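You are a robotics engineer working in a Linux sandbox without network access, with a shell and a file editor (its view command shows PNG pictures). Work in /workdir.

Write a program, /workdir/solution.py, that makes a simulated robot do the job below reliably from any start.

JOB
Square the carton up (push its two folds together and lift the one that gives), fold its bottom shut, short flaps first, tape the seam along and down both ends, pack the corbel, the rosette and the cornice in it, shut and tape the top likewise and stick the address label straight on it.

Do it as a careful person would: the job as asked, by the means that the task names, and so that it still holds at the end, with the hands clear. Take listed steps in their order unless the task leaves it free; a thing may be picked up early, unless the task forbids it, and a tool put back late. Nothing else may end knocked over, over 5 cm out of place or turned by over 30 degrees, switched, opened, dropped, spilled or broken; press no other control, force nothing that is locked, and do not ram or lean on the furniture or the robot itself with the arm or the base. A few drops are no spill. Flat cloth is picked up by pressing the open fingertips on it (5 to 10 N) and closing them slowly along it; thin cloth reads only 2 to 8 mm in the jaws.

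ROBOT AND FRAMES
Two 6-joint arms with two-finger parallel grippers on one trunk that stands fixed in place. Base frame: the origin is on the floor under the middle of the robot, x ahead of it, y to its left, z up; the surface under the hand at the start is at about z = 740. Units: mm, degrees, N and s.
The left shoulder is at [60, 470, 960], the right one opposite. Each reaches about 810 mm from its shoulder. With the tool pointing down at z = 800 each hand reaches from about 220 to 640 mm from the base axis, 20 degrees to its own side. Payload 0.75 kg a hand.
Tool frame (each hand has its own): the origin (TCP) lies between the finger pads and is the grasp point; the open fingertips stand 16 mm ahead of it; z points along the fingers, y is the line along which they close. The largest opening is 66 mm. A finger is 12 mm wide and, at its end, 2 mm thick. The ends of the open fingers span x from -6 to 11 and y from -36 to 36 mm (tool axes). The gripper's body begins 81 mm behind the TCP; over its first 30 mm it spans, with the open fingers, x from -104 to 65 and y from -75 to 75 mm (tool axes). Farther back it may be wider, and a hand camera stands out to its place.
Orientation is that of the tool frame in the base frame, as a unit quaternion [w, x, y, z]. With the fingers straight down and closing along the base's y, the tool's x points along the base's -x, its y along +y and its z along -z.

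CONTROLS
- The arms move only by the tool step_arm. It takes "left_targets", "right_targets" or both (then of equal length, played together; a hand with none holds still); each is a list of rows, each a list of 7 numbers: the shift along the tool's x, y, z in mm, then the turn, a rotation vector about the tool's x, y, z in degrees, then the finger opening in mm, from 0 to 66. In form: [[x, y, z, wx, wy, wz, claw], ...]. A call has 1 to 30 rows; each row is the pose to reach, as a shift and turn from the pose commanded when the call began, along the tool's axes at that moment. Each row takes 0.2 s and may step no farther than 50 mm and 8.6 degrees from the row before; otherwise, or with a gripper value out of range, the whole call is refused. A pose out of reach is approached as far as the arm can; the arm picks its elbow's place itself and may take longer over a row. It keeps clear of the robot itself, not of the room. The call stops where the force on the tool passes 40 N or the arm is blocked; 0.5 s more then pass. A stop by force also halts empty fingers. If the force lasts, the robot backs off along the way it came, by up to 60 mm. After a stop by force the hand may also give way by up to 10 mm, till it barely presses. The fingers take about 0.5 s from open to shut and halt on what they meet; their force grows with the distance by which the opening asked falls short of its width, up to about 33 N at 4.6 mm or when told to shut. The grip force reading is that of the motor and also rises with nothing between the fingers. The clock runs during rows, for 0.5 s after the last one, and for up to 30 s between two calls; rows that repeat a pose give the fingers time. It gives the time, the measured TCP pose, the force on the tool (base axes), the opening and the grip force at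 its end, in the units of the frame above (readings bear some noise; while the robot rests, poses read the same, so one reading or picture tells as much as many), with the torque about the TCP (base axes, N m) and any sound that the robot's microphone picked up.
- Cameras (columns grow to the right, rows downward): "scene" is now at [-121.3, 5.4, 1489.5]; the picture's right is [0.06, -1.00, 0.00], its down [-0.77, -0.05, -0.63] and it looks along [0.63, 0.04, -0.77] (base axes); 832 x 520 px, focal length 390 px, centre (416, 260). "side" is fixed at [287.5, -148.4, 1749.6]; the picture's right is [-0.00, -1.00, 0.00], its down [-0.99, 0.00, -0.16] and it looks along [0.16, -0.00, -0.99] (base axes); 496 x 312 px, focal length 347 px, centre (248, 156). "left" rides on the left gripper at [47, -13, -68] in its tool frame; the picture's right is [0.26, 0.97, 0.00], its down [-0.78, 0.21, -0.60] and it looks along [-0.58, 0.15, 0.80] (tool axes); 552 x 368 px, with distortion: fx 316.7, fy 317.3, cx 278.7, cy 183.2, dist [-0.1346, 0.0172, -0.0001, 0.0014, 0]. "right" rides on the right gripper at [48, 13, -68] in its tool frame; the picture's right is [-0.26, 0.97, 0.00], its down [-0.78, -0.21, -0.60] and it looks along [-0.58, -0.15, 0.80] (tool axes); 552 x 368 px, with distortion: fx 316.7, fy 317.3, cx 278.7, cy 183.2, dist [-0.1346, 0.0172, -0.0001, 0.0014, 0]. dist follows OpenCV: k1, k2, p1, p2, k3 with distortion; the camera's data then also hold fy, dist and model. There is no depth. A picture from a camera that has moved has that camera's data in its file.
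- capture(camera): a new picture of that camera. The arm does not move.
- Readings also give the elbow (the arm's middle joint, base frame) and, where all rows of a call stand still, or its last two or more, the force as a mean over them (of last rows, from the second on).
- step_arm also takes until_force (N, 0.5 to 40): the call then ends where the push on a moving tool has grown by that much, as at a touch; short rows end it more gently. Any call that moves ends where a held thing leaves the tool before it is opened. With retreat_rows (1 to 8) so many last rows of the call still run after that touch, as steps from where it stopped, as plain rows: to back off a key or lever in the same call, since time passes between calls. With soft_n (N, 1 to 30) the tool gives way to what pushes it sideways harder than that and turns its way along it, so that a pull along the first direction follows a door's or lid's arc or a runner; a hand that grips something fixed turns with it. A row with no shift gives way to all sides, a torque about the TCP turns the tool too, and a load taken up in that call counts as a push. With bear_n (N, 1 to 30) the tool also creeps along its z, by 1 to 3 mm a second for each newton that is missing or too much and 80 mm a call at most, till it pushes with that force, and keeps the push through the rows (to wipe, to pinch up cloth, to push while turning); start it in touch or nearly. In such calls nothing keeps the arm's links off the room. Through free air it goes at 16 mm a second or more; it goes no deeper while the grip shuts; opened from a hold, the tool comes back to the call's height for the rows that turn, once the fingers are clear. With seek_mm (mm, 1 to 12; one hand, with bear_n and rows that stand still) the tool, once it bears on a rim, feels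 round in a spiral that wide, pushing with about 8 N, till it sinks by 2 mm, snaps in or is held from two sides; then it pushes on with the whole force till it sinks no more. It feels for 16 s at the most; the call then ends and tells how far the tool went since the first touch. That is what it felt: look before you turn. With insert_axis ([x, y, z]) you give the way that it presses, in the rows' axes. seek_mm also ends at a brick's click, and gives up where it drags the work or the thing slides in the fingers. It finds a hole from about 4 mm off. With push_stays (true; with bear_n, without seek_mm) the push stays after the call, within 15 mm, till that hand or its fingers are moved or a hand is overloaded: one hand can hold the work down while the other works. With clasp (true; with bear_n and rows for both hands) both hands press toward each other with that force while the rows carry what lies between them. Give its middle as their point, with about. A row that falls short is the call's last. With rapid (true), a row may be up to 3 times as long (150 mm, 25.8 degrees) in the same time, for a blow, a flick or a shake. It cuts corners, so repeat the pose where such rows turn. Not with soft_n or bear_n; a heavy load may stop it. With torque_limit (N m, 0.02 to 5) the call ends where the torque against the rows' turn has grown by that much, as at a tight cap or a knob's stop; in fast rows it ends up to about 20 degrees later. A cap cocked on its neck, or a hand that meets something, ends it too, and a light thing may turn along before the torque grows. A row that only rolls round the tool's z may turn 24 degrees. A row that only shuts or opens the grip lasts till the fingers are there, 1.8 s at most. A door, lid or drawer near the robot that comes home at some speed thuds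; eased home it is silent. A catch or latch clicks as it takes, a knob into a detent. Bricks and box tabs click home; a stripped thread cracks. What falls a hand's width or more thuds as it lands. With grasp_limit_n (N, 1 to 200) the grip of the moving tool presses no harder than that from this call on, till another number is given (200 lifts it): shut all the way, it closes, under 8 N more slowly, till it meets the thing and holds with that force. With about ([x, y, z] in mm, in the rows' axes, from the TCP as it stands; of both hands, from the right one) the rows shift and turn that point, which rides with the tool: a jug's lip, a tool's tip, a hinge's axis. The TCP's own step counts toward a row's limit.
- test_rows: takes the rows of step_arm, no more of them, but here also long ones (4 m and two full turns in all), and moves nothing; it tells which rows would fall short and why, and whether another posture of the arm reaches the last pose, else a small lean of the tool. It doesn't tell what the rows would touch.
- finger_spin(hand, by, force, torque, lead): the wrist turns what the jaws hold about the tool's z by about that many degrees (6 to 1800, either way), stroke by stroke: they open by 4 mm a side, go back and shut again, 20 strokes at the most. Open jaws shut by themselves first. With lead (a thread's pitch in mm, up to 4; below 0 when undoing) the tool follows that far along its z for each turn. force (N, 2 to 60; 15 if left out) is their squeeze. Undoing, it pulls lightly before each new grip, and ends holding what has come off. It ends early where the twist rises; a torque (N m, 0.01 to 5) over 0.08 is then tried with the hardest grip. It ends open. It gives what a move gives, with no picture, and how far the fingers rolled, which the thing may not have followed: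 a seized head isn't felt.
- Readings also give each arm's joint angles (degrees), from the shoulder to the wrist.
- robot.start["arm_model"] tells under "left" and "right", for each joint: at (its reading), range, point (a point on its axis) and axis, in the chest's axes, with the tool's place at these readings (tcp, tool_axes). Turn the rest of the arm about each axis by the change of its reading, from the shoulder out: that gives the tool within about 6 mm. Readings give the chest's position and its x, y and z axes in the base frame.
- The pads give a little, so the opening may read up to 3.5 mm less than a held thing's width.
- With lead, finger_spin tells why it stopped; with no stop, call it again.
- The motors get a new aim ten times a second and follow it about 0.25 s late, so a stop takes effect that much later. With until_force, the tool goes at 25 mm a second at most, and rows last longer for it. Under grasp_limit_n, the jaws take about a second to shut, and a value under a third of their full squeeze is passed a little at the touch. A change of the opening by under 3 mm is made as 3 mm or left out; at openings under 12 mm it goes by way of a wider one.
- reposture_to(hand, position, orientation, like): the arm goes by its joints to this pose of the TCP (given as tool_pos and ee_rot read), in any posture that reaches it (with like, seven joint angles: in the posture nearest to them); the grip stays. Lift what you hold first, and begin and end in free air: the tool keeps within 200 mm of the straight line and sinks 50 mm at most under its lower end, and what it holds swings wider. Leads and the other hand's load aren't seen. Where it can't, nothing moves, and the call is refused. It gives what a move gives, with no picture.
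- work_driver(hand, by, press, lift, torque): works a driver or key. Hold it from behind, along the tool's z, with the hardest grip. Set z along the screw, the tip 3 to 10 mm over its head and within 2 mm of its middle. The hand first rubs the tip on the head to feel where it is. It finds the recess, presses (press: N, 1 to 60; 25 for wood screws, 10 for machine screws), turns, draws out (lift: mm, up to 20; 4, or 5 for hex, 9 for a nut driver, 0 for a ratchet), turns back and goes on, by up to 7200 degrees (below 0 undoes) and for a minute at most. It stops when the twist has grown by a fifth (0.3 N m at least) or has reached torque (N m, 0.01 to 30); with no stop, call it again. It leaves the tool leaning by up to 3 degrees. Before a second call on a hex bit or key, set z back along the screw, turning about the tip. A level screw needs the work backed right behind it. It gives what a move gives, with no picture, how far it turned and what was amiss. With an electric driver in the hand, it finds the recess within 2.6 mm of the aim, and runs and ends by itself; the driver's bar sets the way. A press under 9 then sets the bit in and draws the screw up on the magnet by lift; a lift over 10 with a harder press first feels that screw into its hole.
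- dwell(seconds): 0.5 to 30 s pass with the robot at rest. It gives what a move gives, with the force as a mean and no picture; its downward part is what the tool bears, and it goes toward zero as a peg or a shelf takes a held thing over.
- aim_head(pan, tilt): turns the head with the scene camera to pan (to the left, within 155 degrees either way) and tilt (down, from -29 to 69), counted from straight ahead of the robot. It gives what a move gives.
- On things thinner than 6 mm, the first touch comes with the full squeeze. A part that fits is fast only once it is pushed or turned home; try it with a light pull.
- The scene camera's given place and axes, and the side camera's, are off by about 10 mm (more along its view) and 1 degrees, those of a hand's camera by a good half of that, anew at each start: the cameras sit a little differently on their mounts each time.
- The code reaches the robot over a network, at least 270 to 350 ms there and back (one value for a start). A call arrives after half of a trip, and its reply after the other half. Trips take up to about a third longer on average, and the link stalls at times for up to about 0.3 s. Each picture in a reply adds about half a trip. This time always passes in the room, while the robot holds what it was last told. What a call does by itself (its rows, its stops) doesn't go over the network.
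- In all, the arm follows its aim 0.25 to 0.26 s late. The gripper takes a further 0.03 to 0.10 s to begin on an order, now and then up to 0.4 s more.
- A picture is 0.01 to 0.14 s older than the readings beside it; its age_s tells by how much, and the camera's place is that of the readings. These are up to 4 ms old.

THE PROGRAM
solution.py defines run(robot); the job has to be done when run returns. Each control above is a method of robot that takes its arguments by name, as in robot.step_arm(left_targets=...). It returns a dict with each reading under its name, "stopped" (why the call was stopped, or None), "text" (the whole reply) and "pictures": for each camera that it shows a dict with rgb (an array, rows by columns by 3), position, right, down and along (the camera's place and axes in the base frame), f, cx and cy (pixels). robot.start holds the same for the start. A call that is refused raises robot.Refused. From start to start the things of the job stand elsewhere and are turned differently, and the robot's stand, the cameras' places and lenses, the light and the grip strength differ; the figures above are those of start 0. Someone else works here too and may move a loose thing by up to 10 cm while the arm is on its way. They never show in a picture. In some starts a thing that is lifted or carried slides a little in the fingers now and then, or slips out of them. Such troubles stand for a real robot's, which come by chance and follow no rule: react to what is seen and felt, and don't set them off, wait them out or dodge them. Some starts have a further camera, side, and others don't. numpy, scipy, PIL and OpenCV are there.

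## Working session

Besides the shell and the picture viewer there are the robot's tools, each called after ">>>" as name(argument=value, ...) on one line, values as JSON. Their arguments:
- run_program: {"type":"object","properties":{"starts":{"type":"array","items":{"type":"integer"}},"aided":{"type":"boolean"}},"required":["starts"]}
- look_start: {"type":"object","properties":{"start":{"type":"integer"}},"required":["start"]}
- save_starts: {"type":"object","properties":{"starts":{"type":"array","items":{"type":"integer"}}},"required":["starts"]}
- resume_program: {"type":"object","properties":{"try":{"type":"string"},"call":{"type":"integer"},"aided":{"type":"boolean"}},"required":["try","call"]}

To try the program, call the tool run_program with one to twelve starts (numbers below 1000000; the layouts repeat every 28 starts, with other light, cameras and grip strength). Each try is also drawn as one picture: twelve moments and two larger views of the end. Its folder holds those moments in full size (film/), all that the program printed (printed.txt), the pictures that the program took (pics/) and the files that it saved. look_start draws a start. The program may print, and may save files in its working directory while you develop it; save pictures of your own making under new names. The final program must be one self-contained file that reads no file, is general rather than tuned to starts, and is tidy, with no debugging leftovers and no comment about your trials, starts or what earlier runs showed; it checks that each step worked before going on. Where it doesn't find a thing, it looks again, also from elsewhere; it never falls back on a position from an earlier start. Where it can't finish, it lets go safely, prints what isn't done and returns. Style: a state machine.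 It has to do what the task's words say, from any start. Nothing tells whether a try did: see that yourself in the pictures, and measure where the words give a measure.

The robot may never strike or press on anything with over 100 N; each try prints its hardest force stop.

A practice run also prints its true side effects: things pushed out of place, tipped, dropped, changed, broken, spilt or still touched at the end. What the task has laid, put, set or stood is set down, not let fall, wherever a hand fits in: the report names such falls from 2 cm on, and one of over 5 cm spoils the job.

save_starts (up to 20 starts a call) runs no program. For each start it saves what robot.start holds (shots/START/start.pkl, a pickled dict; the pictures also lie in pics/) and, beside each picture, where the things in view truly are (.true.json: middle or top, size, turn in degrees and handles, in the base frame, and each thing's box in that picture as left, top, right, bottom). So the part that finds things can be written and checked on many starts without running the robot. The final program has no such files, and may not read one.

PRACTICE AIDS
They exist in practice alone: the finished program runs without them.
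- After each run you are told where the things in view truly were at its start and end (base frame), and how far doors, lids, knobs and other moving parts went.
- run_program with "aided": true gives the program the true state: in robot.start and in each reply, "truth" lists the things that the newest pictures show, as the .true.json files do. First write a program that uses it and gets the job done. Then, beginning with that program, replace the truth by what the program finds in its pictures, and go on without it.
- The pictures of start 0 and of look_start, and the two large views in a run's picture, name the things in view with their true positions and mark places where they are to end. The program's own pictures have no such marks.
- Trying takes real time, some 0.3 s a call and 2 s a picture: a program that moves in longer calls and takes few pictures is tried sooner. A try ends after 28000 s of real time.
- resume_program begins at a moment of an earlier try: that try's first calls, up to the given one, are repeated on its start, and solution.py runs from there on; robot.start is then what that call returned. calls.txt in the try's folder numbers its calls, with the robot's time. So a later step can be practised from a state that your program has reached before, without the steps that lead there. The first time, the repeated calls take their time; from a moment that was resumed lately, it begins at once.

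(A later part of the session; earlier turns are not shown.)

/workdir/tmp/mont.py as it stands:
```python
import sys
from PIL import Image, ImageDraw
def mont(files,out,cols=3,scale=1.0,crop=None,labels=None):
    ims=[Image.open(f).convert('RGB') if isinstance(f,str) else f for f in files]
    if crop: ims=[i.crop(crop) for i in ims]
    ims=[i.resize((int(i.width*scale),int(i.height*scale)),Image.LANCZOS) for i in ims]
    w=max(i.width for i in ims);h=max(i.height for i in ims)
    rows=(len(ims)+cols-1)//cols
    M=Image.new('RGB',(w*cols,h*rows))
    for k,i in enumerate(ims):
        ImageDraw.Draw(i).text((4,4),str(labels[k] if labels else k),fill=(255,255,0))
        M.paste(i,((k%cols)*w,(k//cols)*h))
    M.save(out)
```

```bash
cd /workdir && cat src/eyes.py src/shapes.py src/space.py src/dev.py
```

```text
# How each thing's colour differs from the table's: mean and spread of brightness, red over green, green over blue.
TINTS = {"carton": [((0.35, 0.22, 0.38), (0.5, 0.12, 0.17))], "corbel": [((0.85, -0.05, 0.0), (0.3, 0.13, 0.16))],
         "rosette": [((0.6, 0.24, 0.04), (0.35, 0.09, 0.13))], "cornice": [((0.3, 0.2, 0.72), (0.55, 0.13, 0.2))],
         "gun": [((-0.35, 1.0, 0.23), (0.6, 0.25, 0.2)), ((-0.05, 0.46, 0.95), (0.6, 0.15, 0.25))],
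         "label": [((0.85, 0.03, 0.08), (0.35, 0.15, 0.16))]}
# Each thing's shape, the headings at which its plan is tried, and the turns that the plan does not tell apart.
SOUGHT = {"carton": (FLAT, range(-45, 50, 5), (0,)), "gun": (GUN, range(0, 360, 10), (0,)),
          "cornice": (CORNICE, range(0, 180, 12), (0, 180)), "rosette": (ROSETTE, range(0, 90, 15), (0,)),
          "corbel": (CORBEL, range(0, 180, 12), (0, 180)), "label": (LABEL, range(-135, -40, 10), (0,))}


def lever(d):
    """Turns a twist about one point into the same motion about a point that lies d from it."""
    A = np.eye(6)
    A[:3, 3:] = np.radians(np.cross(np.eye(3), d)).T
    return A


def along(R):
    return np.kron(np.eye(2), R)


def lying(shift, angle, height=0.7):
    """The covariance of a thing that lies level."""
    return np.diag(vec(shift, shift, height, 0.3, 0.3, angle) ** 2)


class Chart:
    """A level of the work area as a view shows it from above, in colours that count from the table's."""

    STEP = 4.0

    def __init__(self, view, z, blockers):
        self.xs, self.ys = np.arange(-40.0, 800.0, self.STEP), np.arange(-720.0, 300.0, self.STEP)
        self.points = np.stack([*np.meshgrid(self.xs, self.ys, indexing="ij"), np.full((len(self.xs), len(self.ys)), z)], -1)
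        camera, eye = view.camera, view.camera.T[:3, 3]
        rays = self.points.reshape(-1, 3) - eye
        clear = (nearest(blockers, eye, rays) > 1) & (rays @ camera.T[:3, 2] > 0.5 * np.linalg.norm(rays, axis=1))
        self.seen = (camera.sample(self.points, view.free) > 0.5) & clear.reshape(self.points.shape[:2])
        tints = camera.sample(self.points, view.log) @ np.float32([[1 / 3, 1, 0], [1 / 3, -1, 1], [1 / 3, 0, -1]])
        x, y = self.points[..., 0], self.points[..., 1]
        table = tints[self.seen & (x > 300) & (x < 660) & (y > -250)]
        table = table if len(table) > 50 else tints.reshape(-1, 3)
        usual = np.median(table[table[:, 2] <= np.percentile(table[:, 2], 40)], axis=0)
        for _ in range(4):
            usual = np.average(table, 0, np.exp(-0.5 * (((table - usual) / (0.4, 0.08, 0.1)) ** 2).sum(1)) + 1e-12)
        self.tints = tints - usual

    def likeness(self, name):
        return np.max([np.exp(-0.3 * (((self.tints - m) / s) ** 2).sum(-1)) for m, s in TINTS[name]], axis=0)

    def near_edge(self):
        """Where the table begins: a step in brightness all along it, or else under the robot's deck."""
        seen = self.seen[6:] & self.seen[:-6] & (self.ys > -600)
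        step = self.tints[6:, :, 0] - self.tints[:-6, :, 0]
        rise = [np.percentile(s[k], 35) if k.sum() > 40 and x < 420 else 0.0 for x, s, k in zip(self.xs[3:], step, seen)]
        return self.xs[3 + np.argmax(np.convolve(rise, np.ones(5), "same"))] if max(rise) > 0.35 else 190.0

    def places(self, name, shape, headings, count=5):
        """Where, and how turned, the shape's plan covers the thing's colour best, with none of it around."""
        like = np.float32((self.likeness(name) - 0.3) * self.seen)
        corners = np.vstack([s.corners for s in shape.solids])[:, :2]
        half = int(np.linalg.norm(corners, axis=1).max() / self.STEP) + 6
        scores = []
        for heading in headings:
            plan = np.zeros((2 * half + 1,) * 2, np.uint8)
            for s in shape.at(placed(0, 0, 0, heading)):
                cv2.fillConvexPoly(plan, cv2.convexHull(np.int32(np.rint(s.corners[:, 1::-1] / self.STEP)) + half), 1)
            ring = cv2.dilate(plan, np.ones((11, 11), np.uint8)) - cv2.dilate(plan, np.ones((3, 3), np.uint8))
            inside, around_it = [cv2.filter2D(image, -1, np.float32(k / k.sum()), borderType=cv2.BORDER_CONSTANT)
                                 for image, k in ((like, plan), (np.maximum(like, 0), ring))]
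            scores.append(inside - 0.8 * around_it)
        best, turned = np.max(scores, axis=0), np.argmax(scores, axis=0)
        for _ in range(count):
            i, j = np.unravel_index(np.argmax(best), best.shape)
            if best[i, j] > 0.03:
                yield self.xs[i], self.ys[j], headings[turned[i, j]], float(best[i, j])
            best[max(i - 10, 0):i + 11, max(j - 10, 0):j + 11] = -1


class Eyes:
    """One Kalman filter for where the things are and for how far the cameras and hands are off."""

    SLOTS = ("scene", "left", "right", "glance", "carton", "corbel", "rosette", "cornice", "gun", "label")

    def __init__(self, rig):
        self.rig, self.places, self.shapes, self.mounts, self.view = rig, {}, {}, {}, None
        self.slot = {name: slice(6 * i, 6 * i + 6) for i, name in enumerate(self.SLOTS)}
        self.errors = {name: np.zeros(6) for name in self.SLOTS[:4]}
        self.P = np.eye(6 * len(self.SLOTS))
        self.reset("scene", np.diag(vec(9, 9, 14, 1.0, 1.0, 1.0) ** 2))
        for hand in SIDE:
            self.reset(hand, np.diag(vec(3, 3, 3.5, 3, 3, 3) ** 2))

    def reset(self, name, covariance):
        k = self.slot[name]
        self.P[k], self.P[:, k] = 0, 0
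        self.P[k, k] = covariance

    def expect(self, name, T, covariance, shape=None):
        self.places[name], self.shapes[name] = T, shape or self.shapes[name]
        self.reset(name, covariance)

    def forget(self, name):
        self.places.pop(name, None)

    def relax(self, hand):
        """Drops the part of a hand's correction that holds only near its last look."""
        self.rig.arms[hand].correct(self.errors[hand])

    def calibrate(self, hand, camera):
        """Finds where a hand's camera sits from how it sees the open fingers."""
        arm = self.rig.arms[hand]
        camera.T = inv(arm.reading) @ camera.T
        eye = pose(camera.T[:3, 3])
        fingers = Shape([s.moved(inv(eye)) for s in finger_solids(arm.opening)], DARK, 0.0)
        fit = Fit(View(camera), fingers, eye, np.diag(vec(5, 4, 6, 0.4, 0.4, 0.4) ** 2))
        self.mounts[hand] = eye @ inv(fit.T) @ camera.T
        return fit.quality > 0.7

    def glance(self, source):
        """Takes a picture and masks the robot in it."""
        camera, arms = self.rig.look(source), self.rig.arms
        hiding = [s for hand, arm in arms.items() if hand != source for s in arm_solids(arm)]
        self.source, self.errors["glance"] = source, np.zeros(6)
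        self.reset("glance", np.diag((vec(3, 3, 2.5, 0.6, 0.6, 0.5) * (1.0 if source in arms else 0.2)) ** 2))
        if source in arms:
            self.relax(source)
            camera.T = arms[source].at @ self.mounts[source]
            hiding += [s.moved(arms[source].at) for s in finger_solids(arms[source].opening, 1.5, 85.0)]
        self.mounted = camera.T
        self.place_camera(camera)
        self.view = View(camera, hiding)

    def place_camera(self, camera):
        error = self.errors[self.source] + self.errors["glance"]
        if self.source in SIDE:
            arm = self.rig.arms[self.source]
            arm.correct(error)
            camera.T = arm.at @ self.mounts[self.source]
        else:
            camera.T = self.mounted @ nudged(np.eye(4), error)

    def sensitivity(self, name):
        """How the twist by which a thing appears off depends on each error."""
        H, p = np.zeros((6, len(self.P))), self.places[name][:3, 3]
        if self.source in SIDE:
            A = lever(p - self.rig.arms[self.source].at[:3, 3])
        else:
            A = lever(p - self.view.camera.T[:3, 3]) @ along(self.view.camera.T[:3, :3])
        H[:, self.slot[name]], H[:, self.slot[self.source]], H[:, self.slot["glance"]] = np.eye(6), -A, -A
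        return H

    def blockers(self, but=None):
        others = {name: T for name, T in self.places.items() if name != but}
        fixed = [ROBOT_DECK] + [FEEDER.moved(T) for name, T in others.items() if name == "label"]
        return fixed + [s for name, T in others.items() for s in self.shapes[name].at(T)]

    def fit(self, name, draws=3000):
        H = self.sensitivity(name)
        spread = H @ self.P @ H.T + np.diag(vec(1, 1, 1, 0.3, 0.3, 0.5) ** 2)
        return Fit(self.view, self.shapes[name], self.places[name], spread, self.blockers(name), draws)

    def take(self, name, fit):
        H, noise = self.sensitivity(name), np.diag(vec(0.8, 0.8, 0.8, 0.4, 0.4, 0.5) ** 2)
        gain = self.P @ H.T @ np.linalg.inv(np.eye(6) + fit.known @ (H @ self.P @ H.T + noise))
        change = gain @ (fit.known + np.linalg.inv(fit.spread)) @ fit.twist
        self.P -= gain @ fit.known @ H @ self.P
        self.P = (self.P + self.P.T) / 2
        for key in self.errors:
            self.errors[key] = self.errors[key] + change[self.slot[key]]
        for key in self.places:
            self.places[key] = nudged(self.places[key], change[self.slot[key]])
        self.place_camera(self.view.camera)

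    def spot(self, name, quality=0.48):
        """Whether the last picture shows a thing about where it is expected; its place is then refined."""
        fit, sure = self.fit(name), self.P.copy()
        if fit.quality < 0.7 and fit.count > 5:
            self.P[self.slot[name], self.slot[name]] += lying(9, 4, 1.5)
            wide = self.fit(name, 5000)
            if wide.quality > max(fit.quality + 0.05, quality) and wide.count > fit.count:
                fit = wide
            else:
                self.P = sure
        found = fit.quality > quality and fit.count > 14
        if found:
            self.take(name, fit)
        return found

    def look(self, source, *names):
        self.glance(source)
        return [name for name in names if name in self.places and self.spot(name)]

    def search(self, name, foot):
        """Looks for a thing all over the last picture, with its origin at the height foot."""
        shape, headings, turns = SOUGHT[name]
        self.forget(name)
        top = foot + 0.75 * max(s.corners[:, 2].max() for s in shape.solids)
        blockers, fits = self.blockers(), []
        for x, y, heading, score in Chart(self.view, top, blockers).places(name, shape, headings):
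            for extra in turns:
                fit = Fit(self.view, shape, placed(x, y, foot, heading + extra), lying(7, 7, 8), blockers, 1000)
                fits.append((fit.score + score, fit))
            if max(f.quality for _, f in fits) > 0.7:
                break
        if fits:
            fit = max(fits, key=lambda f: f[0])[1]
            eye, p = self.view.camera.T[:3, 3], fit.T[:3, 3]
            p = eye + (p - eye) * (foot - eye[2]) / (p[2] - eye[2])
            self.expect(name, placed(*p, heading_of(fit.T)), lying(8, 5), shape)
            if self.spot(name, 0.7 if name == "label" else 0.62):
                return True
        self.forget(name)
        return False


WARM, PALE, PINK, DARK = (1.0, 0.0, -0.8), (0.5, 0.3, 0.2), (1.2, -0.6, -0.3), (-0.33, -0.34, -0.33)


def finger_solids(opening, grow=0.0, length=70.0):
    def ring(side, d):
        x0, x1 = -1.75 - 0.354 * d - grow, 7.78 + 0.203 * d + grow
        inner, outer = opening / 2 - 1.09 + 0.096 * d - grow, opening / 2 + 0.4 + 0.43 * d + grow
        return [(x, side * y, 16.0 - d) for x, y in ((x0, inner), (x1, inner), (x1, outer), (x0, outer))]
    return [Solid(ring(side, -grow), ring(side, length)) for side in (-1, 1)]


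def extruded(profile, y):
    return Solid(*[[(x, side, z) for x, z in profile] for side in y])


CORBEL = Shape([block((-42.5, -34), (-24, 24), (0, 50)),
                extruded([(-34, 0), (-5, 0), (-5, 37), (-17, 46.5), (-26, 46), (-34, 42)], (-21, 21)),
                extruded([(-5, 0), (10, 0), (10, 28), (-5, 37)], (-21, 21)),
                extruded([(10, 0), (42.5, 0), (42.5, 19), (30, 24), (10, 28)], (-21, 21))], PALE, doubt=0.6)
CORNICE = Shape([block((-55, 55), (-22, 22), (0, 18.5)), block((-54.5, 54.5), (5, 22), (18.5, 34))]
                + [block((x - 6.5, x + 6.5), (-14.5, 5), (18.5, 29)) for x in range(-42, 43, 21)], WARM)
ROSETTE = Shape([block((-26, 26), (-26, 26), (0, 21))], PINK)
FLAT = Shape([block((-48, 48), (-30, 181.5), (0, 3)), block((-124, 124), (-27, 177), (0, 3)),
              block((-120, 120), (-177, -33), (0, 3)), block((-44, 44), (30, 181.5), (6, 9)),
              block((-120, 120), (33, 178), (6, 9)), block((-48, 48), (-180.5, 30), (7.5, 10.5)),
              block((-124, 124), (-177, 28), (7.5, 10.5))], WARM, 0.3)
LABEL = Shape([block((-38, 38), (-57, 57), (-0.3, 0))], PALE, 0.0)
FEEDER = block((-62, 62), (-36, 88), (-75, -2))
HANDLE = [(24, -16), (38, -16), (42, -12), (42, 12), (38, 16), (24, 16), (20, 12), (20, -12)]
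GUN = Shape([drum(-104.5, 58, 54, (-24, 24), 24), Solid(*[[(x, y, z) for y, z in HANDLE] for x in (-296, -164)]),
             drum(0, 0, 12, (-24, 24), 10)], (1.0, -0.4, -0.6), 0.4, 0.3)
ITEMS = {"corbel": CORBEL, "rosette": ROSETTE, "cornice": CORNICE}
ROBOT_DECK = block((-130, 190), (-700, 700), (790, DECK - 1))
UPRIGHT, SHUT = (0, 0, 0, 0), (90, 90, 90, 90)


def carton(upper, lower, skew=0.0):
    """The opened carton about its middle. For each end, the angles of its flaps at -s, +s, +n and -n."""
    solids = []
    for k, (heading, out, wide, high) in enumerate(((180, 105, 75, 44), (0, 105, 75, 44), (90, 75, 105, 48), (-90, 75, 105, 48))):
        wall = pose(out * vec(*cs(heading), 0), turn(EZ, heading))
        solids.append(block((-1.5, 1.5), (-wide - 1.5, wide + 1.5), (-high, high)).moved(wall))
        for end, angle in ((1, upper[k]), (-1, lower[k])):
            flap = block((-1.5, 1.5), (3 - wide, wide - 3), (0, 76 * end))
            solids.append(flap.moved(wall @ pose(end * high * EZ, turn(EY, -end * angle))))
    shear = np.eye(4)
    shear[:2, 1] = cs(skew)[::-1]
    return Shape([s.moved(shear) for s in solids], WARM, 0.5, 0.3)


def arm_solids(arm, grow=7.0):
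    joints = forward(arm.hand, arm.q)[1]
    boxes = (((-22, 22), (-75, 75), (-135, -81)), ((-105, 0), (-25, 25), (-149, -98)),
             ((0, 65), (-28, 28), (-100, -59)), ((-35, 35), (-38, 38), (-233, -135)))
    hand = [block(*[(a - grow, b + grow) for a, b in box]) for box in boxes] + finger_solids(arm.opening, 0.6 * grow, 95.0)
    return [rod(joints[0] - 130 * EZ, joints[0], 63 + grow), rod(joints[0], joints[2], 68 + grow),
            rod(joints[2], joints[3], 48 + grow)] + [s.moved(arm.at) for s in hand]


TABLE, DECK = 740.0, 833.0


def cs(degrees):
    return math.cos(math.radians(degrees)), math.sin(math.radians(degrees))


def tip(point, R):
    """The tool pose that has the middle between the fingertips at a point."""
    return pose(np.asarray(point, float) - 16.0 * R[:, 2], R)


def tip_of(T):
    return T[:3, 3] + 16.0 * T[:3, 2]


def raised(T, height):
    return shifted(T, height * EZ)


def heading_of(T):
    return math.degrees(math.atan2(T[1, 0], T[0, 0]))


def placed(x, y, z, heading):
    return pose(vec(x, y, z), turn(EZ, heading))


def bearing(hand, point):
    d = point - shoulder(hand)
    return math.degrees(math.atan2(d[1], d[0]))


def lattice(x, y, z, step=19.0):
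    """Points on the faces of a box."""
    axes = [np.linspace(a, b, max(2, math.ceil(abs(b - a) / step) + 1)) for a, b in (x, y, z)]
    P = np.stack(np.meshgrid(*axes, indexing="ij"), -1).reshape(-1, 3)
    return P[((P == P.min(0)) | (P == P.max(0))).any(1)]


BODY = np.vstack([lattice((-22, 22), (-75, 75), (-135, -81)), lattice((-104, -66), (-24, 24), (-137, -98)),
                  lattice((28, 65), (-28, 28), (-100, -60)), lattice((-32, 32), (-32, 32), (-225, -135), 32.0)])


def fingers_at(opening):
    """Points on the outer corners of both fingers, in the tool frame."""
    return np.array([(a * (6 + 0.3 * d), b * (opening / 2 + 2 + 0.27 * d), 16.0 - d)
                     for d in (0, 8, 16, 30, 45, 60, 80) for a in (-1, 0, 1) for b in (-1, 1)])


def clearance(points, solids):
    """For each set of points, its least distance from the solids."""
    return np.min([(points @ s.normals.T - s.offsets).max(-1).min(-1) for s in solids], axis=0)


def swing(angle, radius, off):
    """How far inward of its hinge and how high a point is that stands off the outer face of a folding flap."""
    c, s = cs(angle)
    return radius * s - off * c, radius * c + off * s


class Frame:
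    """Coordinates on a thing: s along its heading, n to the left of that, z up from a level on it."""

    def __init__(self, foot, level=0.0):
        self.heading = heading_of(foot)
        self.T = placed(*(foot[:3, 3] + level * EZ), self.heading)

    def point(self, s, n, z):
        return apply(self.T, vec(s, n, z))

    def vector(self, s, n, z):
        return self.T[:3, :3] @ vec(s, n, z)

    def tip(self, s, n, z, heading=0.0, lean=0.0, roll=0.0, tilt=0.0):
        """Fingertips at a point; a tilt tips the fingers to the left of their heading."""
        h = self.heading + heading
        return tip(self.point(s, n, z), turn(vec(*cs(h), 0), tilt) @ aim(h, lean, roll))


import pickle, os, time, sys, glob, traceback
from PIL import Image, ImageDraw
np.set_printoptions(precision=1, suppress=True, linewidth=200)
_LOG = open('log.txt', 'w')
def say(*a):
    print(*a, file=_LOG, flush=True)
def ints(v): return '(' + ' '.join(str(int(round(x))) for x in v) + ')'

class Spy:
    """Counts calls and keeps the newest truth."""
    def __init__(self, robot, n=0):
        self.r, self.n, self.start, self.Refused = robot, n, robot.start, robot.Refused
        self.truth = {}
        self.note(robot.start)
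    def note(self, rep):
        for t in rep.get('truth') or []:
            self.truth[t['name']] = dict(t, n=self.n)
    def __getattr__(self, name):
        def f(**kw):
            self.n += 1
            rep = getattr(self.r, name)(**kw)
            self.note(rep)
            if 'bear_n' in kw: say('   bear', rep['text'][:600].replace('\n', ' | '))
            if rep.get('stopped'): say('   STOP', self.n, [l[:95] for l in rep['text'].split('\n') if 'stopped' in l], where())
            for l in rep['text'].split('\n'):
                if 'sound' in l or 'heard' in l or 'short' in l: say('   ', self.n, l[:200], where())
            return rep
        return f
def where():
    return ' '.join(f'{f.name}:{f.lineno - JOB0}' for f in traceback.extract_stack() if JOB0 < f.lineno < JOB1 and f.filename == HERE and f.name != 'step')
HERE = where.__code__.co_filename
_src = open(HERE).read().split('\n')
JOB0 = [i for i, l in enumerate(_src) if l.startswith('REST = ')][0] - 2; JOB1 = [i for i, l in enumerate(_src) if l.startswith('import pickle, os')][0]

def carton_state(spy):
    t = spy.truth
    c = t.get('carton', {})
    s = f"c{ints(c.get('centre',[]))} y{c.get('yaw')} t{c.get('tilt')}{'' if c.get('n')==spy.n else '?'} "
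    k = 'carton left wall'
    if k in t: s += f"L={t[k]['now']:.0f}{'' if t[k]['n']==spy.n else '?'} "
    for e in ('bottom', 'top'):
        s += e[0] + '['
        for w in ('left', 'right', 'front', 'back'):
            k = f'carton {w} {e} flap'
            s += (f"{t[k]['now']:.0f}{'' if t[k]['n']==spy.n else '?'} " if k in t else '- ')
        s = s[:-1] + '] '
    return s

def show(rig, tag, cams=('scene',)):
    for c in cams: rig.look(c)
    say(f'#{rig.robot.n} {tag}:', carton_state(rig.robot), '|', *[f"{h[0]} e{ints(a.at[:3,3]-a.want[:3,3])} F{ints(a.force)}" for h, a in rig.arms.items()])

def true_place(spy, name, T, shape):
    t = spy.truth; key = {'gun': 'red tape gun', 'label': 'address label', 'address': 'address label'}.get(name, name)
    if key not in t: return None
    a = t[key]; old = '' if a['n'] == spy.n else '?'
    if name == 'carton':
        if shape is FLAT: return vec(*(vec(*a['centre'][:2]) + 75 * vec(*cs(a['yaw']))), 740), wrap(a['yaw'] + 90 - heading_of(T)), old
        b = t.get('carton back wall')
        if b is None: return None
        return (vec(*a['centre']) + b['centre']) / 2, wrap(a['yaw'] - heading_of(T), 180), old + ('' if b['n'] == spy.n else '?')
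    if name == 'gun': return (placed(*a['centre'], a['yaw']) @ pose(vec(140.5, -49.5, 0)))[:3, 3], wrap(a['yaw'] - heading_of(T)), old
    return vec(*a['centre'][:2], a['foot_top_z'][0] + (key == 'address label')), wrap(a['yaw'] - heading_of(T), 90 if name == 'rosette' else 360), old

_fit, _spot, _glance = Eyes.fit, Eyes.spot, Eyes.glance
OV = {}
def fit_logged(self, name, *a):
    f = _fit(self, name, *a)
    if not a or f.quality > OV['fit'].quality + 0.05: OV['fit'] = f
    return f
def spot_logged(self, name, *a, **k):
    before = self.places[name]; ok = _spot(self, name, *a, **k); f = OV['fit']; T = self.places[name]; spy = self.rig.robot
    tr = true_place(spy, name, T, self.shapes[name])
    if len(f.outline.local) > 5:
        say(f"  {spy.n} {self.source[0]} {name} {'ok' if ok else 'NO'} q{f.quality:.2f} n{f.count:.0f} at{ints(T[:3,3])} h{heading_of(T):.0f} tw{ints(f.twist)}" + (f" err{ints(T[:3,3]-tr[0])} {-tr[1]:.0f}{tr[2]}" if tr else '') + (' ' + carton_state(spy) if name == 'carton' and self.shapes[name] is not FLAT else ''))
        d = ImageDraw.Draw(OV['im']); o = f.outline
        o.place(T if ok else f.T); off, s, sh = f.view.edges(o, f.shape, 2)
        for p, k, e in zip(o.pixels + .5, s, off): d.rectangle([p[0]-.5, p[1]-.5, p[0]+.4, p[1]+.4], fill=((0, 255, 0) if ok else (255, 255, 0)) if k > .4 and abs(e) < 1.5 else (255, 0, 0))
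        OV['im'].save(OV['name'], quality=90)
    return ok
def glance_logged(self, source):
    _glance(self, source)
    OV['im'] = Image.fromarray((255 * (self.view.camera.rgb / 255.) ** 0.7).astype(np.uint8)); OV['name'] = f'ov_{self.rig.robot.n:04d}_{source}.jpg'
    OV['im'].save(OV['name'], quality=90)
    pickle.dump((plain(self, {}), self.view.camera.__dict__, self.view.free > 0, self.rig.robot.truth), open(f'eye_{self.rig.robot.n:04d}.pkl', 'wb'))
Eyes.fit, Eyes.spot, Eyes.glance = fit_logged, spot_logged, glance_logged

def plain(o, memo):
    for k, v in globals().items():
        if v is o and isinstance(o, (Shape, Solid)): return ('__global', k)
    if isinstance(o, dict): return {k: plain(v, memo) for k, v in o.items()}
    if isinstance(o, list): return [plain(v, memo) for v in o]
    if type(o).__name__ in ('Spy', 'View', 'Fake'): return None
    if type(o).__name__ in globals() and hasattr(o, '__dict__'):
        if id(o) in memo: return ('__ref', id(o))
        memo[id(o)] = 1
        return ('__obj', type(o).__name__, id(o), {k: plain(v, memo) for k, v in o.__dict__.items() if k != 'reply'})
    return o
def unplain(o, memo):
    if isinstance(o, dict): return {k: unplain(v, memo) for k, v in o.items()}
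    if isinstance(o, list): return [unplain(v, memo) for v in o]
    if isinstance(o, tuple) and o and isinstance(o[0], str):
        if o[0] == '__global': return globals()[o[1]]
        if o[0] == '__ref': return memo[o[1]]
        if o[0] == '__obj':
            x = memo[o[2]] = object.__new__(globals()[o[1]]); x.__dict__.update(unplain(o[3], memo)); return x
    return o
def mark(job, name=None):
    n = job.rig.robot.n
    pickle.dump((plain(job, {}), job.rig.robot.truth), open(f'mark_{n:04d}.pkl', 'wb'))
    say(f'== {n} t{job.rig.clock:.0f} {name or job.state}')
def resume(robot, spec=None):
    """Finds the mark that matches the moment at which the program is started."""
    st = robot.start; found = []
    for f in sorted(glob.glob(f'/workdir/runs/{spec or "*"}*/mark_0*.pkl'))[::-1]:
        p, truth = pickle.load(open(f, 'rb')); r = p[3]['rig'][3]
        if abs(r['clock'] - st['clock']) < 4 and all(np.abs(r[h][3]['reading'][:3, 3] - st[h + '_tool_pos']).max() < 1.0 for h in SIDE):
            found.append((abs(r['clock'] - st['clock']), -len(found), f, p, truth))
    _, _, f, p, truth = min(found, key=lambda x: (round(x[0], 1), -x[1]))
    job = unplain(p, {}); job.rig.robot = Spy(robot, int(f[-8:-4])); job.rig.robot.truth = {**truth, **job.rig.robot.truth}; job.rig.read(st)
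    new = Job(Spy(robot))
    for a, b in ((job, new), (job.left, new.left), (job.right, new.right), (job.eyes, new.eyes), (job.ways, new.ways), (job.rig, new.rig)):
        for k, v in b.__dict__.items(): a.__dict__.setdefault(k, v)
    say('resumed', f); return job
def drive(robot, until=None, spec=None, most=80):
    job = resume(robot, spec) if robot.start['clock'] > 1 else Job(Spy(robot))
    try:
        for _ in range(most):
            if job.state in (None, until) or not hasattr(job, job.state): break
            job.step(); job.rig.wait(0.5); mark(job)
    except Exception as e:
        say('TROUBLE', repr(e), ' '.join(f'{f.name}:{f.lineno - JOB0}' for f in traceback.extract_tb(e.__traceback__)[2:]))
    say('bias', *[f'{h} {job.eyes.errors[h].round(1)}' for h in ('scene', 'left', 'right')], 'cpu', round(time.process_time()))
    return job
_take = Job.take
def take_logged(self, name, g):
    say('  take', name, g.hand, 'end', g.end, 'shift', g.shift, 'askew', g.askew, 'lean', g.lean, 'tilt', g.tilt); r = _take(self, name, g)
    say('  opening', self.rig.arms[g.hand].opening); return r
Job.take = take_logged
_touch = Rig.touch
def touch_logged(self, hand, T, push, *a, **k):
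    r = _touch(self, hand, T, push, *a, **k); arm = self.arms[hand]
    say('  touch', self.robot.n, hand, r, 'at-T', ints(arm.at[:3, 3] - T[:3, 3]), 'tip', ints(tip_of(arm.at)), 'bias', ints(arm.bias), 'F', ints(arm.force)); return r
Rig.touch = touch_logged
```

```bash
cd /workdir && cat src/kin.py | sed -n 1,166p; cat lg.sh v.sh mk.sh
```

```text
import itertools
import math

import cv2
import numpy as np
from scipy.spatial.transform import Rotation

EX, EY, EZ = np.eye(3)
DOWN = np.diag([-1.0, 1.0, -1.0])
SIDE = {"left": 1.0, "right": -1.0}
UPPER, FORE, HAND = math.hypot(300.0, 60.0), 300.0, 199.7
CRANK = math.atan2(60.0, 300.0)
LIMITS = np.array([[-175, 175], [-104, 70], [2, 178], [-175, 175], [-105, 126], [-175, 175]], float)


def vec(*a):
    return np.array(a, float)


def unit(v):
    return np.asarray(v, float) / np.linalg.norm(v)


def turn(axis, degrees):
    return Rotation.from_rotvec(unit(axis) * math.radians(degrees)).as_matrix()


def rotvec(R):
    return np.degrees(Rotation.from_matrix(R).as_rotvec())


def from_rotvec(w):
    return Rotation.from_rotvec(np.radians(w)).as_matrix()


def pose(p, R=None):
    T = np.eye(4)
    T[:3, 3] = p
    if R is not None:
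        T[:3, :3] = R
    return T


def inv(T):
    return pose(-T[:3, :3].T @ T[:3, 3], T[:3, :3].T)


def apply(T, p):
    return np.asarray(p, float) @ T[:3, :3].T + T[:3, 3]


def shifted(T, d):
    return pose(T[:3, 3] + d, T[:3, :3])


def nudged(T, twist):
    """A pose shifted, and turned about its origin, along the base's axes."""
    return pose(T[:3, 3] + twist[:3], from_rotvec(twist[3:]) @ T[:3, :3])


def blend(A, B, s):
    w = rotvec(A[:3, :3].T @ B[:3, :3])
    return pose(A[:3, 3] * (1 - s) + B[:3, 3] * s, A[:3, :3] @ from_rotvec(w * s))


def gap(A, B):
    return np.linalg.norm(A[:3, 3] - B[:3, 3]), np.linalg.norm(rotvec(A[:3, :3].T @ B[:3, :3]))


def wrap(a, period=360.0):
    return (a + period / 2) % period - period / 2


def aim(heading=0.0, lean=0.0, roll=0.0):
    """Tool axes: fingers lean from straight down toward the heading, then roll about themselves."""
    return turn(EZ, heading) @ turn(EY, -lean) @ DOWN @ turn(EZ, roll)


def quat(R):
    x, y, z, w = Rotation.from_matrix(R).as_quat()
    return [float(w), float(x), float(y), float(z)]


def from_quat(q):
    return Rotation.from_quat([q[1], q[2], q[3], q[0]]).as_matrix()


def shoulder(hand):
    return vec(60.0, 470.0 * SIDE[hand], 960.0)


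def forward(hand, q):
    """The tool's pose, and a point and the axis of each joint."""
    s = SIDE[hand]
    root = shoulder(hand)
    R1 = turn(EZ, -s * q[0])
    a = math.radians(q[1]) + CRANK
    elbow = root + R1 @ vec(math.sin(a), 0, math.cos(a)) * UPPER
    R3 = R1 @ turn(EY, q[1] + q[2] - 90.0)
    wrist = elbow + R3[:, 0] * FORE
    R4 = R3 @ turn(EX, -s * q[3])
    R5 = R4 @ turn(EY, q[4])
    R6 = R5 @ turn(EX, -s * q[5]) @ turn(EY, 90.0)
    points = np.array([root, root, elbow, wrist, wrist, wrist])
    axes = np.array([-s * EZ, R1[:, 1], R1[:, 1], -s * R3[:, 0], R4[:, 1], -s * R5[:, 0]])
    return pose(wrist + R6[:, 2] * HAND, R6), points, axes


def jacobian(hand, q, point=(0.0, 0.0, 0.0)):
    T, points, axes = forward(hand, q)
    return np.vstack([np.cross(axes, apply(T, point) - points).T / 1000.0, axes.T])


def inverse(hand, T, near=None):
    """Joint angles for a pose, with the wrist nearest to the given ones; None out of reach."""
    s = SIDE[hand]
    w = T[:3, 3] - T[:3, 2] * HAND - shoulder(hand)
    r, d = math.hypot(w[0], w[1]), np.linalg.norm(w)
    if not 30.0 < d < UPPER + FORE - 0.5:
        return None
    q0 = -s * math.degrees(math.atan2(w[1], w[0]))
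    q1 = math.degrees(math.atan2(r, w[2]) - math.acos((UPPER ** 2 + d * d - FORE ** 2) / (2 * UPPER * d)) - CRANK)
    q2 = math.degrees(math.acos((d * d - UPPER ** 2 - FORE ** 2) / (2 * UPPER * FORE)) + CRANK)
    M = (turn(EZ, -s * q0) @ turn(EY, q1 + q2 - 90.0)).T @ T[:3, :3] @ turn(EY, -90.0)
    b = math.degrees(math.acos(np.clip(M[0, 0], -1, 1)))
    a, c = math.degrees(math.atan2(M[1, 0], -M[2, 0])), math.degrees(math.atan2(M[0, 1], M[0, 2]))
    options = [vec(q0, q1, q2, -s * a, b, -s * c), vec(q0, q1, q2, wrap(-s * a + 180), -b, wrap(-s * c + 180))]
    if near is None:
        return min(options, key=lambda q: abs(q[3]) + 0.5 * abs(q[5]))
    for q in options:
        q[[3, 5]] = near[[3, 5]] + wrap(q[[3, 5]] - near[[3, 5]])
    return min(options, key=lambda q: np.abs(q - near).sum())


def posture(hand, T, bend):
    """Joint angles for a pose with the wrist bent down (1) or up (-1)."""
    q = inverse(hand, T)
    if q is not None and q[4] * bend < 0:
        q[3:] = wrap(q[3] + 180), -q[4], wrap(q[5] + 180)
    return q


def margin(q):
    """Degrees by which the joints stay inside their ranges."""
    return -90.0 if q is None else float(min((q - LIMITS[:, 0]).min(), (LIMITS[:, 1] - q).min()))


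def follow(hand, path, q):
    """The least margin from the joints' limits and from a straight wrist along a path, and the angles on it."""
    least, angles = 180.0, [q]
    for T in path:
        q = inverse(hand, T, q)
        if q is None or np.abs(q - angles[-1]).max() > 60 or q[4] * angles[-1][4] < 0:
            return -90.0, angles
        least = min(least, margin(q), abs(q[4]) - 10.0)
        angles.append(q)
    return least, angles


def dense(path, step=20.0, twist=6.0):
    """The poses along a path, without its first."""
    poses = []
    for A, B in zip(path, path[1:]):
        d, a = gap(A, B)
        poses += [blend(A, B, s) for s in np.linspace(0, 1, max(1, math.ceil(max(d / step, a / twist))) + 1)[1:]]
    return poses
#!/bin/bash
# lg.sh RUN [from-call] [exclude regex]: terse logs of a run
cd /workdir; for d in $(ls -d runs/${1}*); do echo "#### $d"; awk -v f=${2:-0} 'f==0{p=1} /^== /{if($2>=f)p=1} p||/TROUBLE|STOP/' $d/log.txt | grep -Ev "${3:-zzzz}" | cut -c1-${W:-190}; tail -3 $d/printed.txt; done
#!/bin/bash
# v.sh [pattern] [cols] [scale] [first] [last] [crop]: log and montage of the newest run (OV=1: overlays)
cd /workdir/tmp; rm -f m1.png; R=${RUN:+$(ls -d ../runs/$RUN* | tail -1)}; R=${R:-$(ls -d ../runs/* | tail -1)}; [ -z "$Q" ] && { cat $R/log.txt | grep -v "${X:-zzzz}" | cut -c1-${W:-200}; tail -5 $R/printed.txt; }
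python3 - "$R" "$@" <<'P'
import sys,glob,os,re
from PIL import Image
import numpy as np
from mont import mont
a=sys.argv[1:]+[None]*6
ov=os.environ.get('OV')
fs=[f for f in sorted(glob.glob(f'{a[0]}/ov_*.jpg' if ov else f'{a[0]}/pics/*.png')) if not os.path.basename(f).startswith('000_') and re.search(a[1] or '',os.path.basename(f))][int(a[4] or 0):int(a[5] or 999)]
ims=[]
for f in fs:
    im=Image.open(f).convert('RGB')
    if not ov: im=Image.fromarray((255*(np.array(im)/255.)**0.7).astype(np.uint8))
    if 'scene' in f: im=im.crop(eval(a[6]) if a[6] else (140,60,692,428))
    elif 'side' not in f: im=im.rotate(180)
    ims.append(im)
if ims: mont(ims,'m1.png',int(a[2] or 4),float(a[3] or 0.8),labels=[os.path.basename(f)[:-4] for f in fs])
P
#!/bin/bash
# experiment build: library + job + dev harness + stdin
cd /workdir; cat src/kin.py src/cam.py src/space.py src/fit.py src/shapes.py src/rig.py src/eyes.py src/ways.py src/job.py src/dev.py - > solution.py; python3 -m py_compile solution.py
```

```bash
cd /workdir && for f in tmp/run033.py tmp/run039.py; do echo "#### $f"; awk '/^def run\(/{p=1} p' $f; done; wc -l tmp/run0*.py
```

```text
#### tmp/run033.py
def run(robot):
    rig,x=resume(robot,'025','down'); L,R=rig.left,rig.right
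    rig.go(rig.by_joints('left',tip([300,200,1060],aim(-60,20)),1),grips={'left':66})
    h=-65; K=pose(vec(378,-85,740),turn(EZ,h)); Z=172
    def kp(s,n,z,hd,lean,roll,y=0): return tip(apply(K,vec(s,n,Z+z)),aim(h+hd,lean,roll),y)
    def kv(*a): return K[:3,:3]@vec(*a)
    def arc(b,r,off):
        c,s=cs(b); return r*s-off*c, r*c+off*s
    def hold(a,up): c,s=cs(a); return kp(76.5*c,76.5*s,-10+up,a,0,-90)
    rig.go(right=[shifted(R.want,vec(0,0,12)),hold(90,12)],speed=60); rig.move(right=hold(90,-1),speed=30)
    N=[-25]
    def lv(d,z): return kp(-105+d,N[0],z,0,15,90)
    def near(b,r,off):
        d,z=arc(b,r,off); return lv(d-34,z-13)
    def crease(sq):
        rig.go(near(0,50,28)); show(rig,'over',('left','scene'))
        for bs in ((15,30,45),(60,75,90)):
            c,s=cs(bs[-1]); L.push=kv(c,0,-s)*2.5; R.push=kv(-sq,0,0)
            rig.move([near(b,46,3) for b in bs],R.want,speed=60); show(rig,f'near{bs[-1]}')
        L.push=vec(0,0,-2); R.push=vec(0,0,0)
        rig.move(lv(9,-35),R.want,speed=50); rig.fingers('left',16); show(rig,'creased'); say(L.opening)
        L.push=vec(0,0,0); rig.fingers('left',66); rig.move([lv(9,-35),lv(9,15),lv(-50,60),lv(-75,70)],speed=100); show(rig,'short')
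    rig.go(rig.by_joints('left',near(0,70,45)))
    crease(2)
    rig.go(right=[hold(90,12)]+[hold(a,12) for a in np.linspace(90,-90,25)[1:]],speed=120); rig.move(right=hold(-90,-1),speed=30); show(rig,'turned')
    N[0]=15; crease(1)
    mark(rig,'short',K=K,h=h)
    def ll(n,z,s=-60): return kp(s,n,z,0,32,0)
    def first(b,r,off):
        d,z=arc(b,r,off); return ll(75-d,z)
    rig.go(rig.by_joints('left',ll(115,70,-150)),grips={'left':0})
    rig.go(first(0,55,35)); show(rig,'first0')
    for bs in ((0,15,30),(45,60),(75,90)):
        c,s=cs(bs[1]); L.push=kv(0,-c,-s)*2.8
        rig.move([first(b,48,3+5*cs(b)[0]) for b in bs],speed=60); show(rig,f'first{bs[-1]}')
    L.push=vec(0,0,-10); rig.move(L.want,hold=2); show(rig,'press',('left','scene'))
    mark(rig,'first',K=K,h=h)
    R.push=vec(0,0,0); rig.fingers('right',50)
    def rv(n,z,s=60): return kp(s,n,z,-90,0,-90)
    def second(b,r,off):
        d,z=arc(b,r,off); return rv(-75+d+25,z)
    rig.move(right=[rv(-76,50,40),second(0,52,12)],speed=80)
    for bs in ((15,30),(45,60),(75,90)):
        c,s=cs(bs[1]); R.push=kv(0,c,-s)*2.8
        rig.move(right=[second(b,50,3) for b in bs],speed=60); show(rig,f'second{bs[1]}')
    R.push=vec(0,0,-8); rig.move(right=R.want,hold=2)
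    L.push=vec(0,0,0); rig.move(ll(15,18),speed=60); rig.go(ll(0,15),grips={'left':56}); L.push=vec(0,0,-10); rig.move(ll(0,3),speed=30,hold=1)
    R.push=vec(0,0,0)
    rig.go(right=shifted(R.want,kv(30,0,60))); rig.go(right=rig.by_joints('right',tip([400,-400,1000],aim(10,0))))
    show(rig,'shut',('left','scene'))
    mark(rig,'shut')
#### tmp/run039.py
def run(robot):
    rig,x=resume(robot,'033','short'); L,R=rig.left,rig.right
    h=-41; K=pose(vec(378,-125,740),turn(EZ,h)); Z=172; dry=hasattr(robot,'told')
    def kp(s,n,z,hd,lean,roll,y=0): return tip(apply(K,vec(s,n,Z+z)),aim(h+hd,lean,roll),y)
    def kv(*a): return K[:3,:3]@vec(*a)
    def arc(b,r,off):
        c,s=cs(b); return r*s-off*c, r*c+off*s
    def hold(a,up): c,s=cs(a); return kp(76.5*c,76.5*s,-10+up,a,0,-90)
    def ll(n,z,s=-60): return kp(s,n,z,0,32,0)
    rig.go(rig.by_joints('left',ll(115,90,-170)),grips={'left':0})
    rig.go(right=[shifted(R.want,vec(0,0,12)),hold(-90,12)],speed=60); rig.move(right=hold(-90,-1),speed=30); show(rig,'placed')
    if not dry: K,h=stood2(rig); say(K[:3,3],h)
    def first(b,r,off):
        d,z=arc(b,r,off); return ll(75-d,z)
    rig.go(first(0,55,35))
    for bs in ((0,15,30),(45,60),(75,90)):
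        c,s=cs(bs[1]); L.push=kv(0,-c,-s)*4
        rig.move([first(b,48,3+5*cs(b)[0]) for b in bs],speed=60)
    L.push=vec(0,0,-10); rig.move(L.want,hold=2); show(rig,'press')
    R.push=vec(0,0,0); rig.fingers('right',50)
    def rv(n,z,s=60): return kp(s,n,z,-90,0,-90)
    def second(b,r,off):
        d,z=arc(b,r,off); return rv(-75+d+25,z)
    rig.move(right=[rv(-76,50,40),second(0,52,12)],speed=80)
    for bs in ((15,30),(45,60),(75,90)):
        c,s=cs(bs[1]); R.push=kv(0,c,-s)*2.8
        rig.move(right=[second(b,50,3) for b in bs],speed=60)
    R.push=vec(0,0,-8); rig.move(right=R.want,hold=2)
    L.push=vec(0,0,0); rig.move(ll(15,18),speed=60); rig.go(ll(0,15),grips={'left':56}); L.push=vec(0,0,-10); rig.move(ll(0,3),speed=30,hold=1)
    R.push=vec(0,0,0)
    rig.go(right=shifted(R.want,kv(30,0,60))); rig.go(right=rig.by_joints('right',tip([400,-400,1000],aim(10,0))))
    show(rig,'shut')
    if not dry: K,h=stood2(rig); say(K[:3,3],h)
    mark(rig,'shut',K=K,h=h)
    t=rig.robot.truth['red tape gun']; Gw=pose(t['centre'],turn(EZ,t['yaw']))@pose(vec(140.5,-49.5,0))
    T=Gw@pose(vec(-192,32,-5),aim(180,0,0))
    G=[pose(vec(-197,33,-11),turn(EY,-48)@aim(180,0,0))]
    def gun(take=False):
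        if dry: return
        Gw,e=gun_true(rig,R.at@inv(G[0])); g=inv(Gw)@R.at; k=inv(K)@Gw
        say('   roller',k[:3,3],'psi',round(math.degrees(math.atan2(k[0,0],-k[2,0]))),'axis',k[:3,2].round(2).tolist(),'G',g[:3,3],'slip',rotvec(G[0][:3,:3].T@g[:3,:3]),'op',R.opening,'M',(K[:3,:3].T@R.moment).round(2).tolist())
        if take: G[0]=g
    rig.go(right=rig.by_joints('right',shifted(T,vec(0,0,110))),grips={'right':56}); show(rig,'above',('right',))
    rig.go(right=T,speed=80); rig.fingers('right',0); R.load=3.0
    rig.go(right=shifted(T,vec(0,0,200)),speed=80); show(rig,'high',('right','scene',)); gun(True)
    Z=175
    def gp(s,z,psi,n=0):
        c,sn=cs(psi); a=vec(sn,0,-c); b=vec(c,0,sn)
        return K@pose(vec(s,n,z),np.c_[a,b,np.cross(a,b)])@G[0]
    rig.go(right=rig.by_joints('right',gp(150,Z+30,-30),1)); show(rig,'ready',('right','left','scene')); gun(True)
    mark(rig,'ready',K=K,h=h,G=G[0],T=T)
    R.point=inv(G[0])[:3,3]
    rig.go(right=gp(140,Z-35,-32))
    R.push=kv(-5,0,0); rig.move(right=gp(121,Z-35,-32),speed=30,hold=2); show(rig,'touch',('scene',)); gun()
    rig.move(right=gp(121,Z+22,-32),speed=40)
    R.push=kv(0,0,0); rig.move(right=gp(103,Z+20,-28),speed=60)
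    R.push=kv(0,0,-6); rig.move(right=gp(103,Z+13,-25),speed=60,hold=1); show(rig,'land',('scene',)); gun()
    rig.move(right=gp(15,Z+13,-15),speed=50); show(rig,'top',('left','scene')); gun()
    L.push=vec(0,0,0); rig.move(ll(0,25),speed=60); show(rig,'free',('left','scene'))
    def side(z): return kp(-55,52,z,-50,55,0)
    rig.go([ll(50,25),side(18)],grips={'left':0}); L.push=vec(0,0,-12); rig.move(side(0),speed=30,hold=1); show(rig,'side',('left','scene'))
    mark(rig,'side',K=K,h=h,G=G[0],T=T)
    rig.move(right=gp(-90,Z+13,35),speed=50); show(rig,'top',('left','scene')); gun()
    rig.move(right=gp(-135,Z+13,44),speed=40); show(rig,'off',('scene',)); gun()
    R.push=kv(0,0,0); rig.move(right=gp(-130,Z-10,49),speed=60)
    R.push=kv(5,0,0); rig.move(right=gp(-121,Z-10,49),speed=60,hold=1); show(rig,'wall',('scene',)); gun()
    rig.move(right=gp(-121,Z-60,49),speed=40); show(rig,'down',('scene',)); gun()
    R.push=kv(0,0,0); rig.move(right=gp(-135,Z-60,45),speed=60); rig.move(right=gp(-150,Z+10,20),speed=60); show(rig,'up',('scene',)); gun()
    rig.move(right=gp(-140,Z+80,0),speed=60); show(rig,'cut',('scene',)); gun()
    mark(rig,'taped',K=K,h=h,G=G[0],T=T)
   51 tmp/run033.py
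   70 tmp/run039.py
   22 tmp/run041.py
   38 tmp/run043.py
   25 tmp/run046.py
  206 total
```

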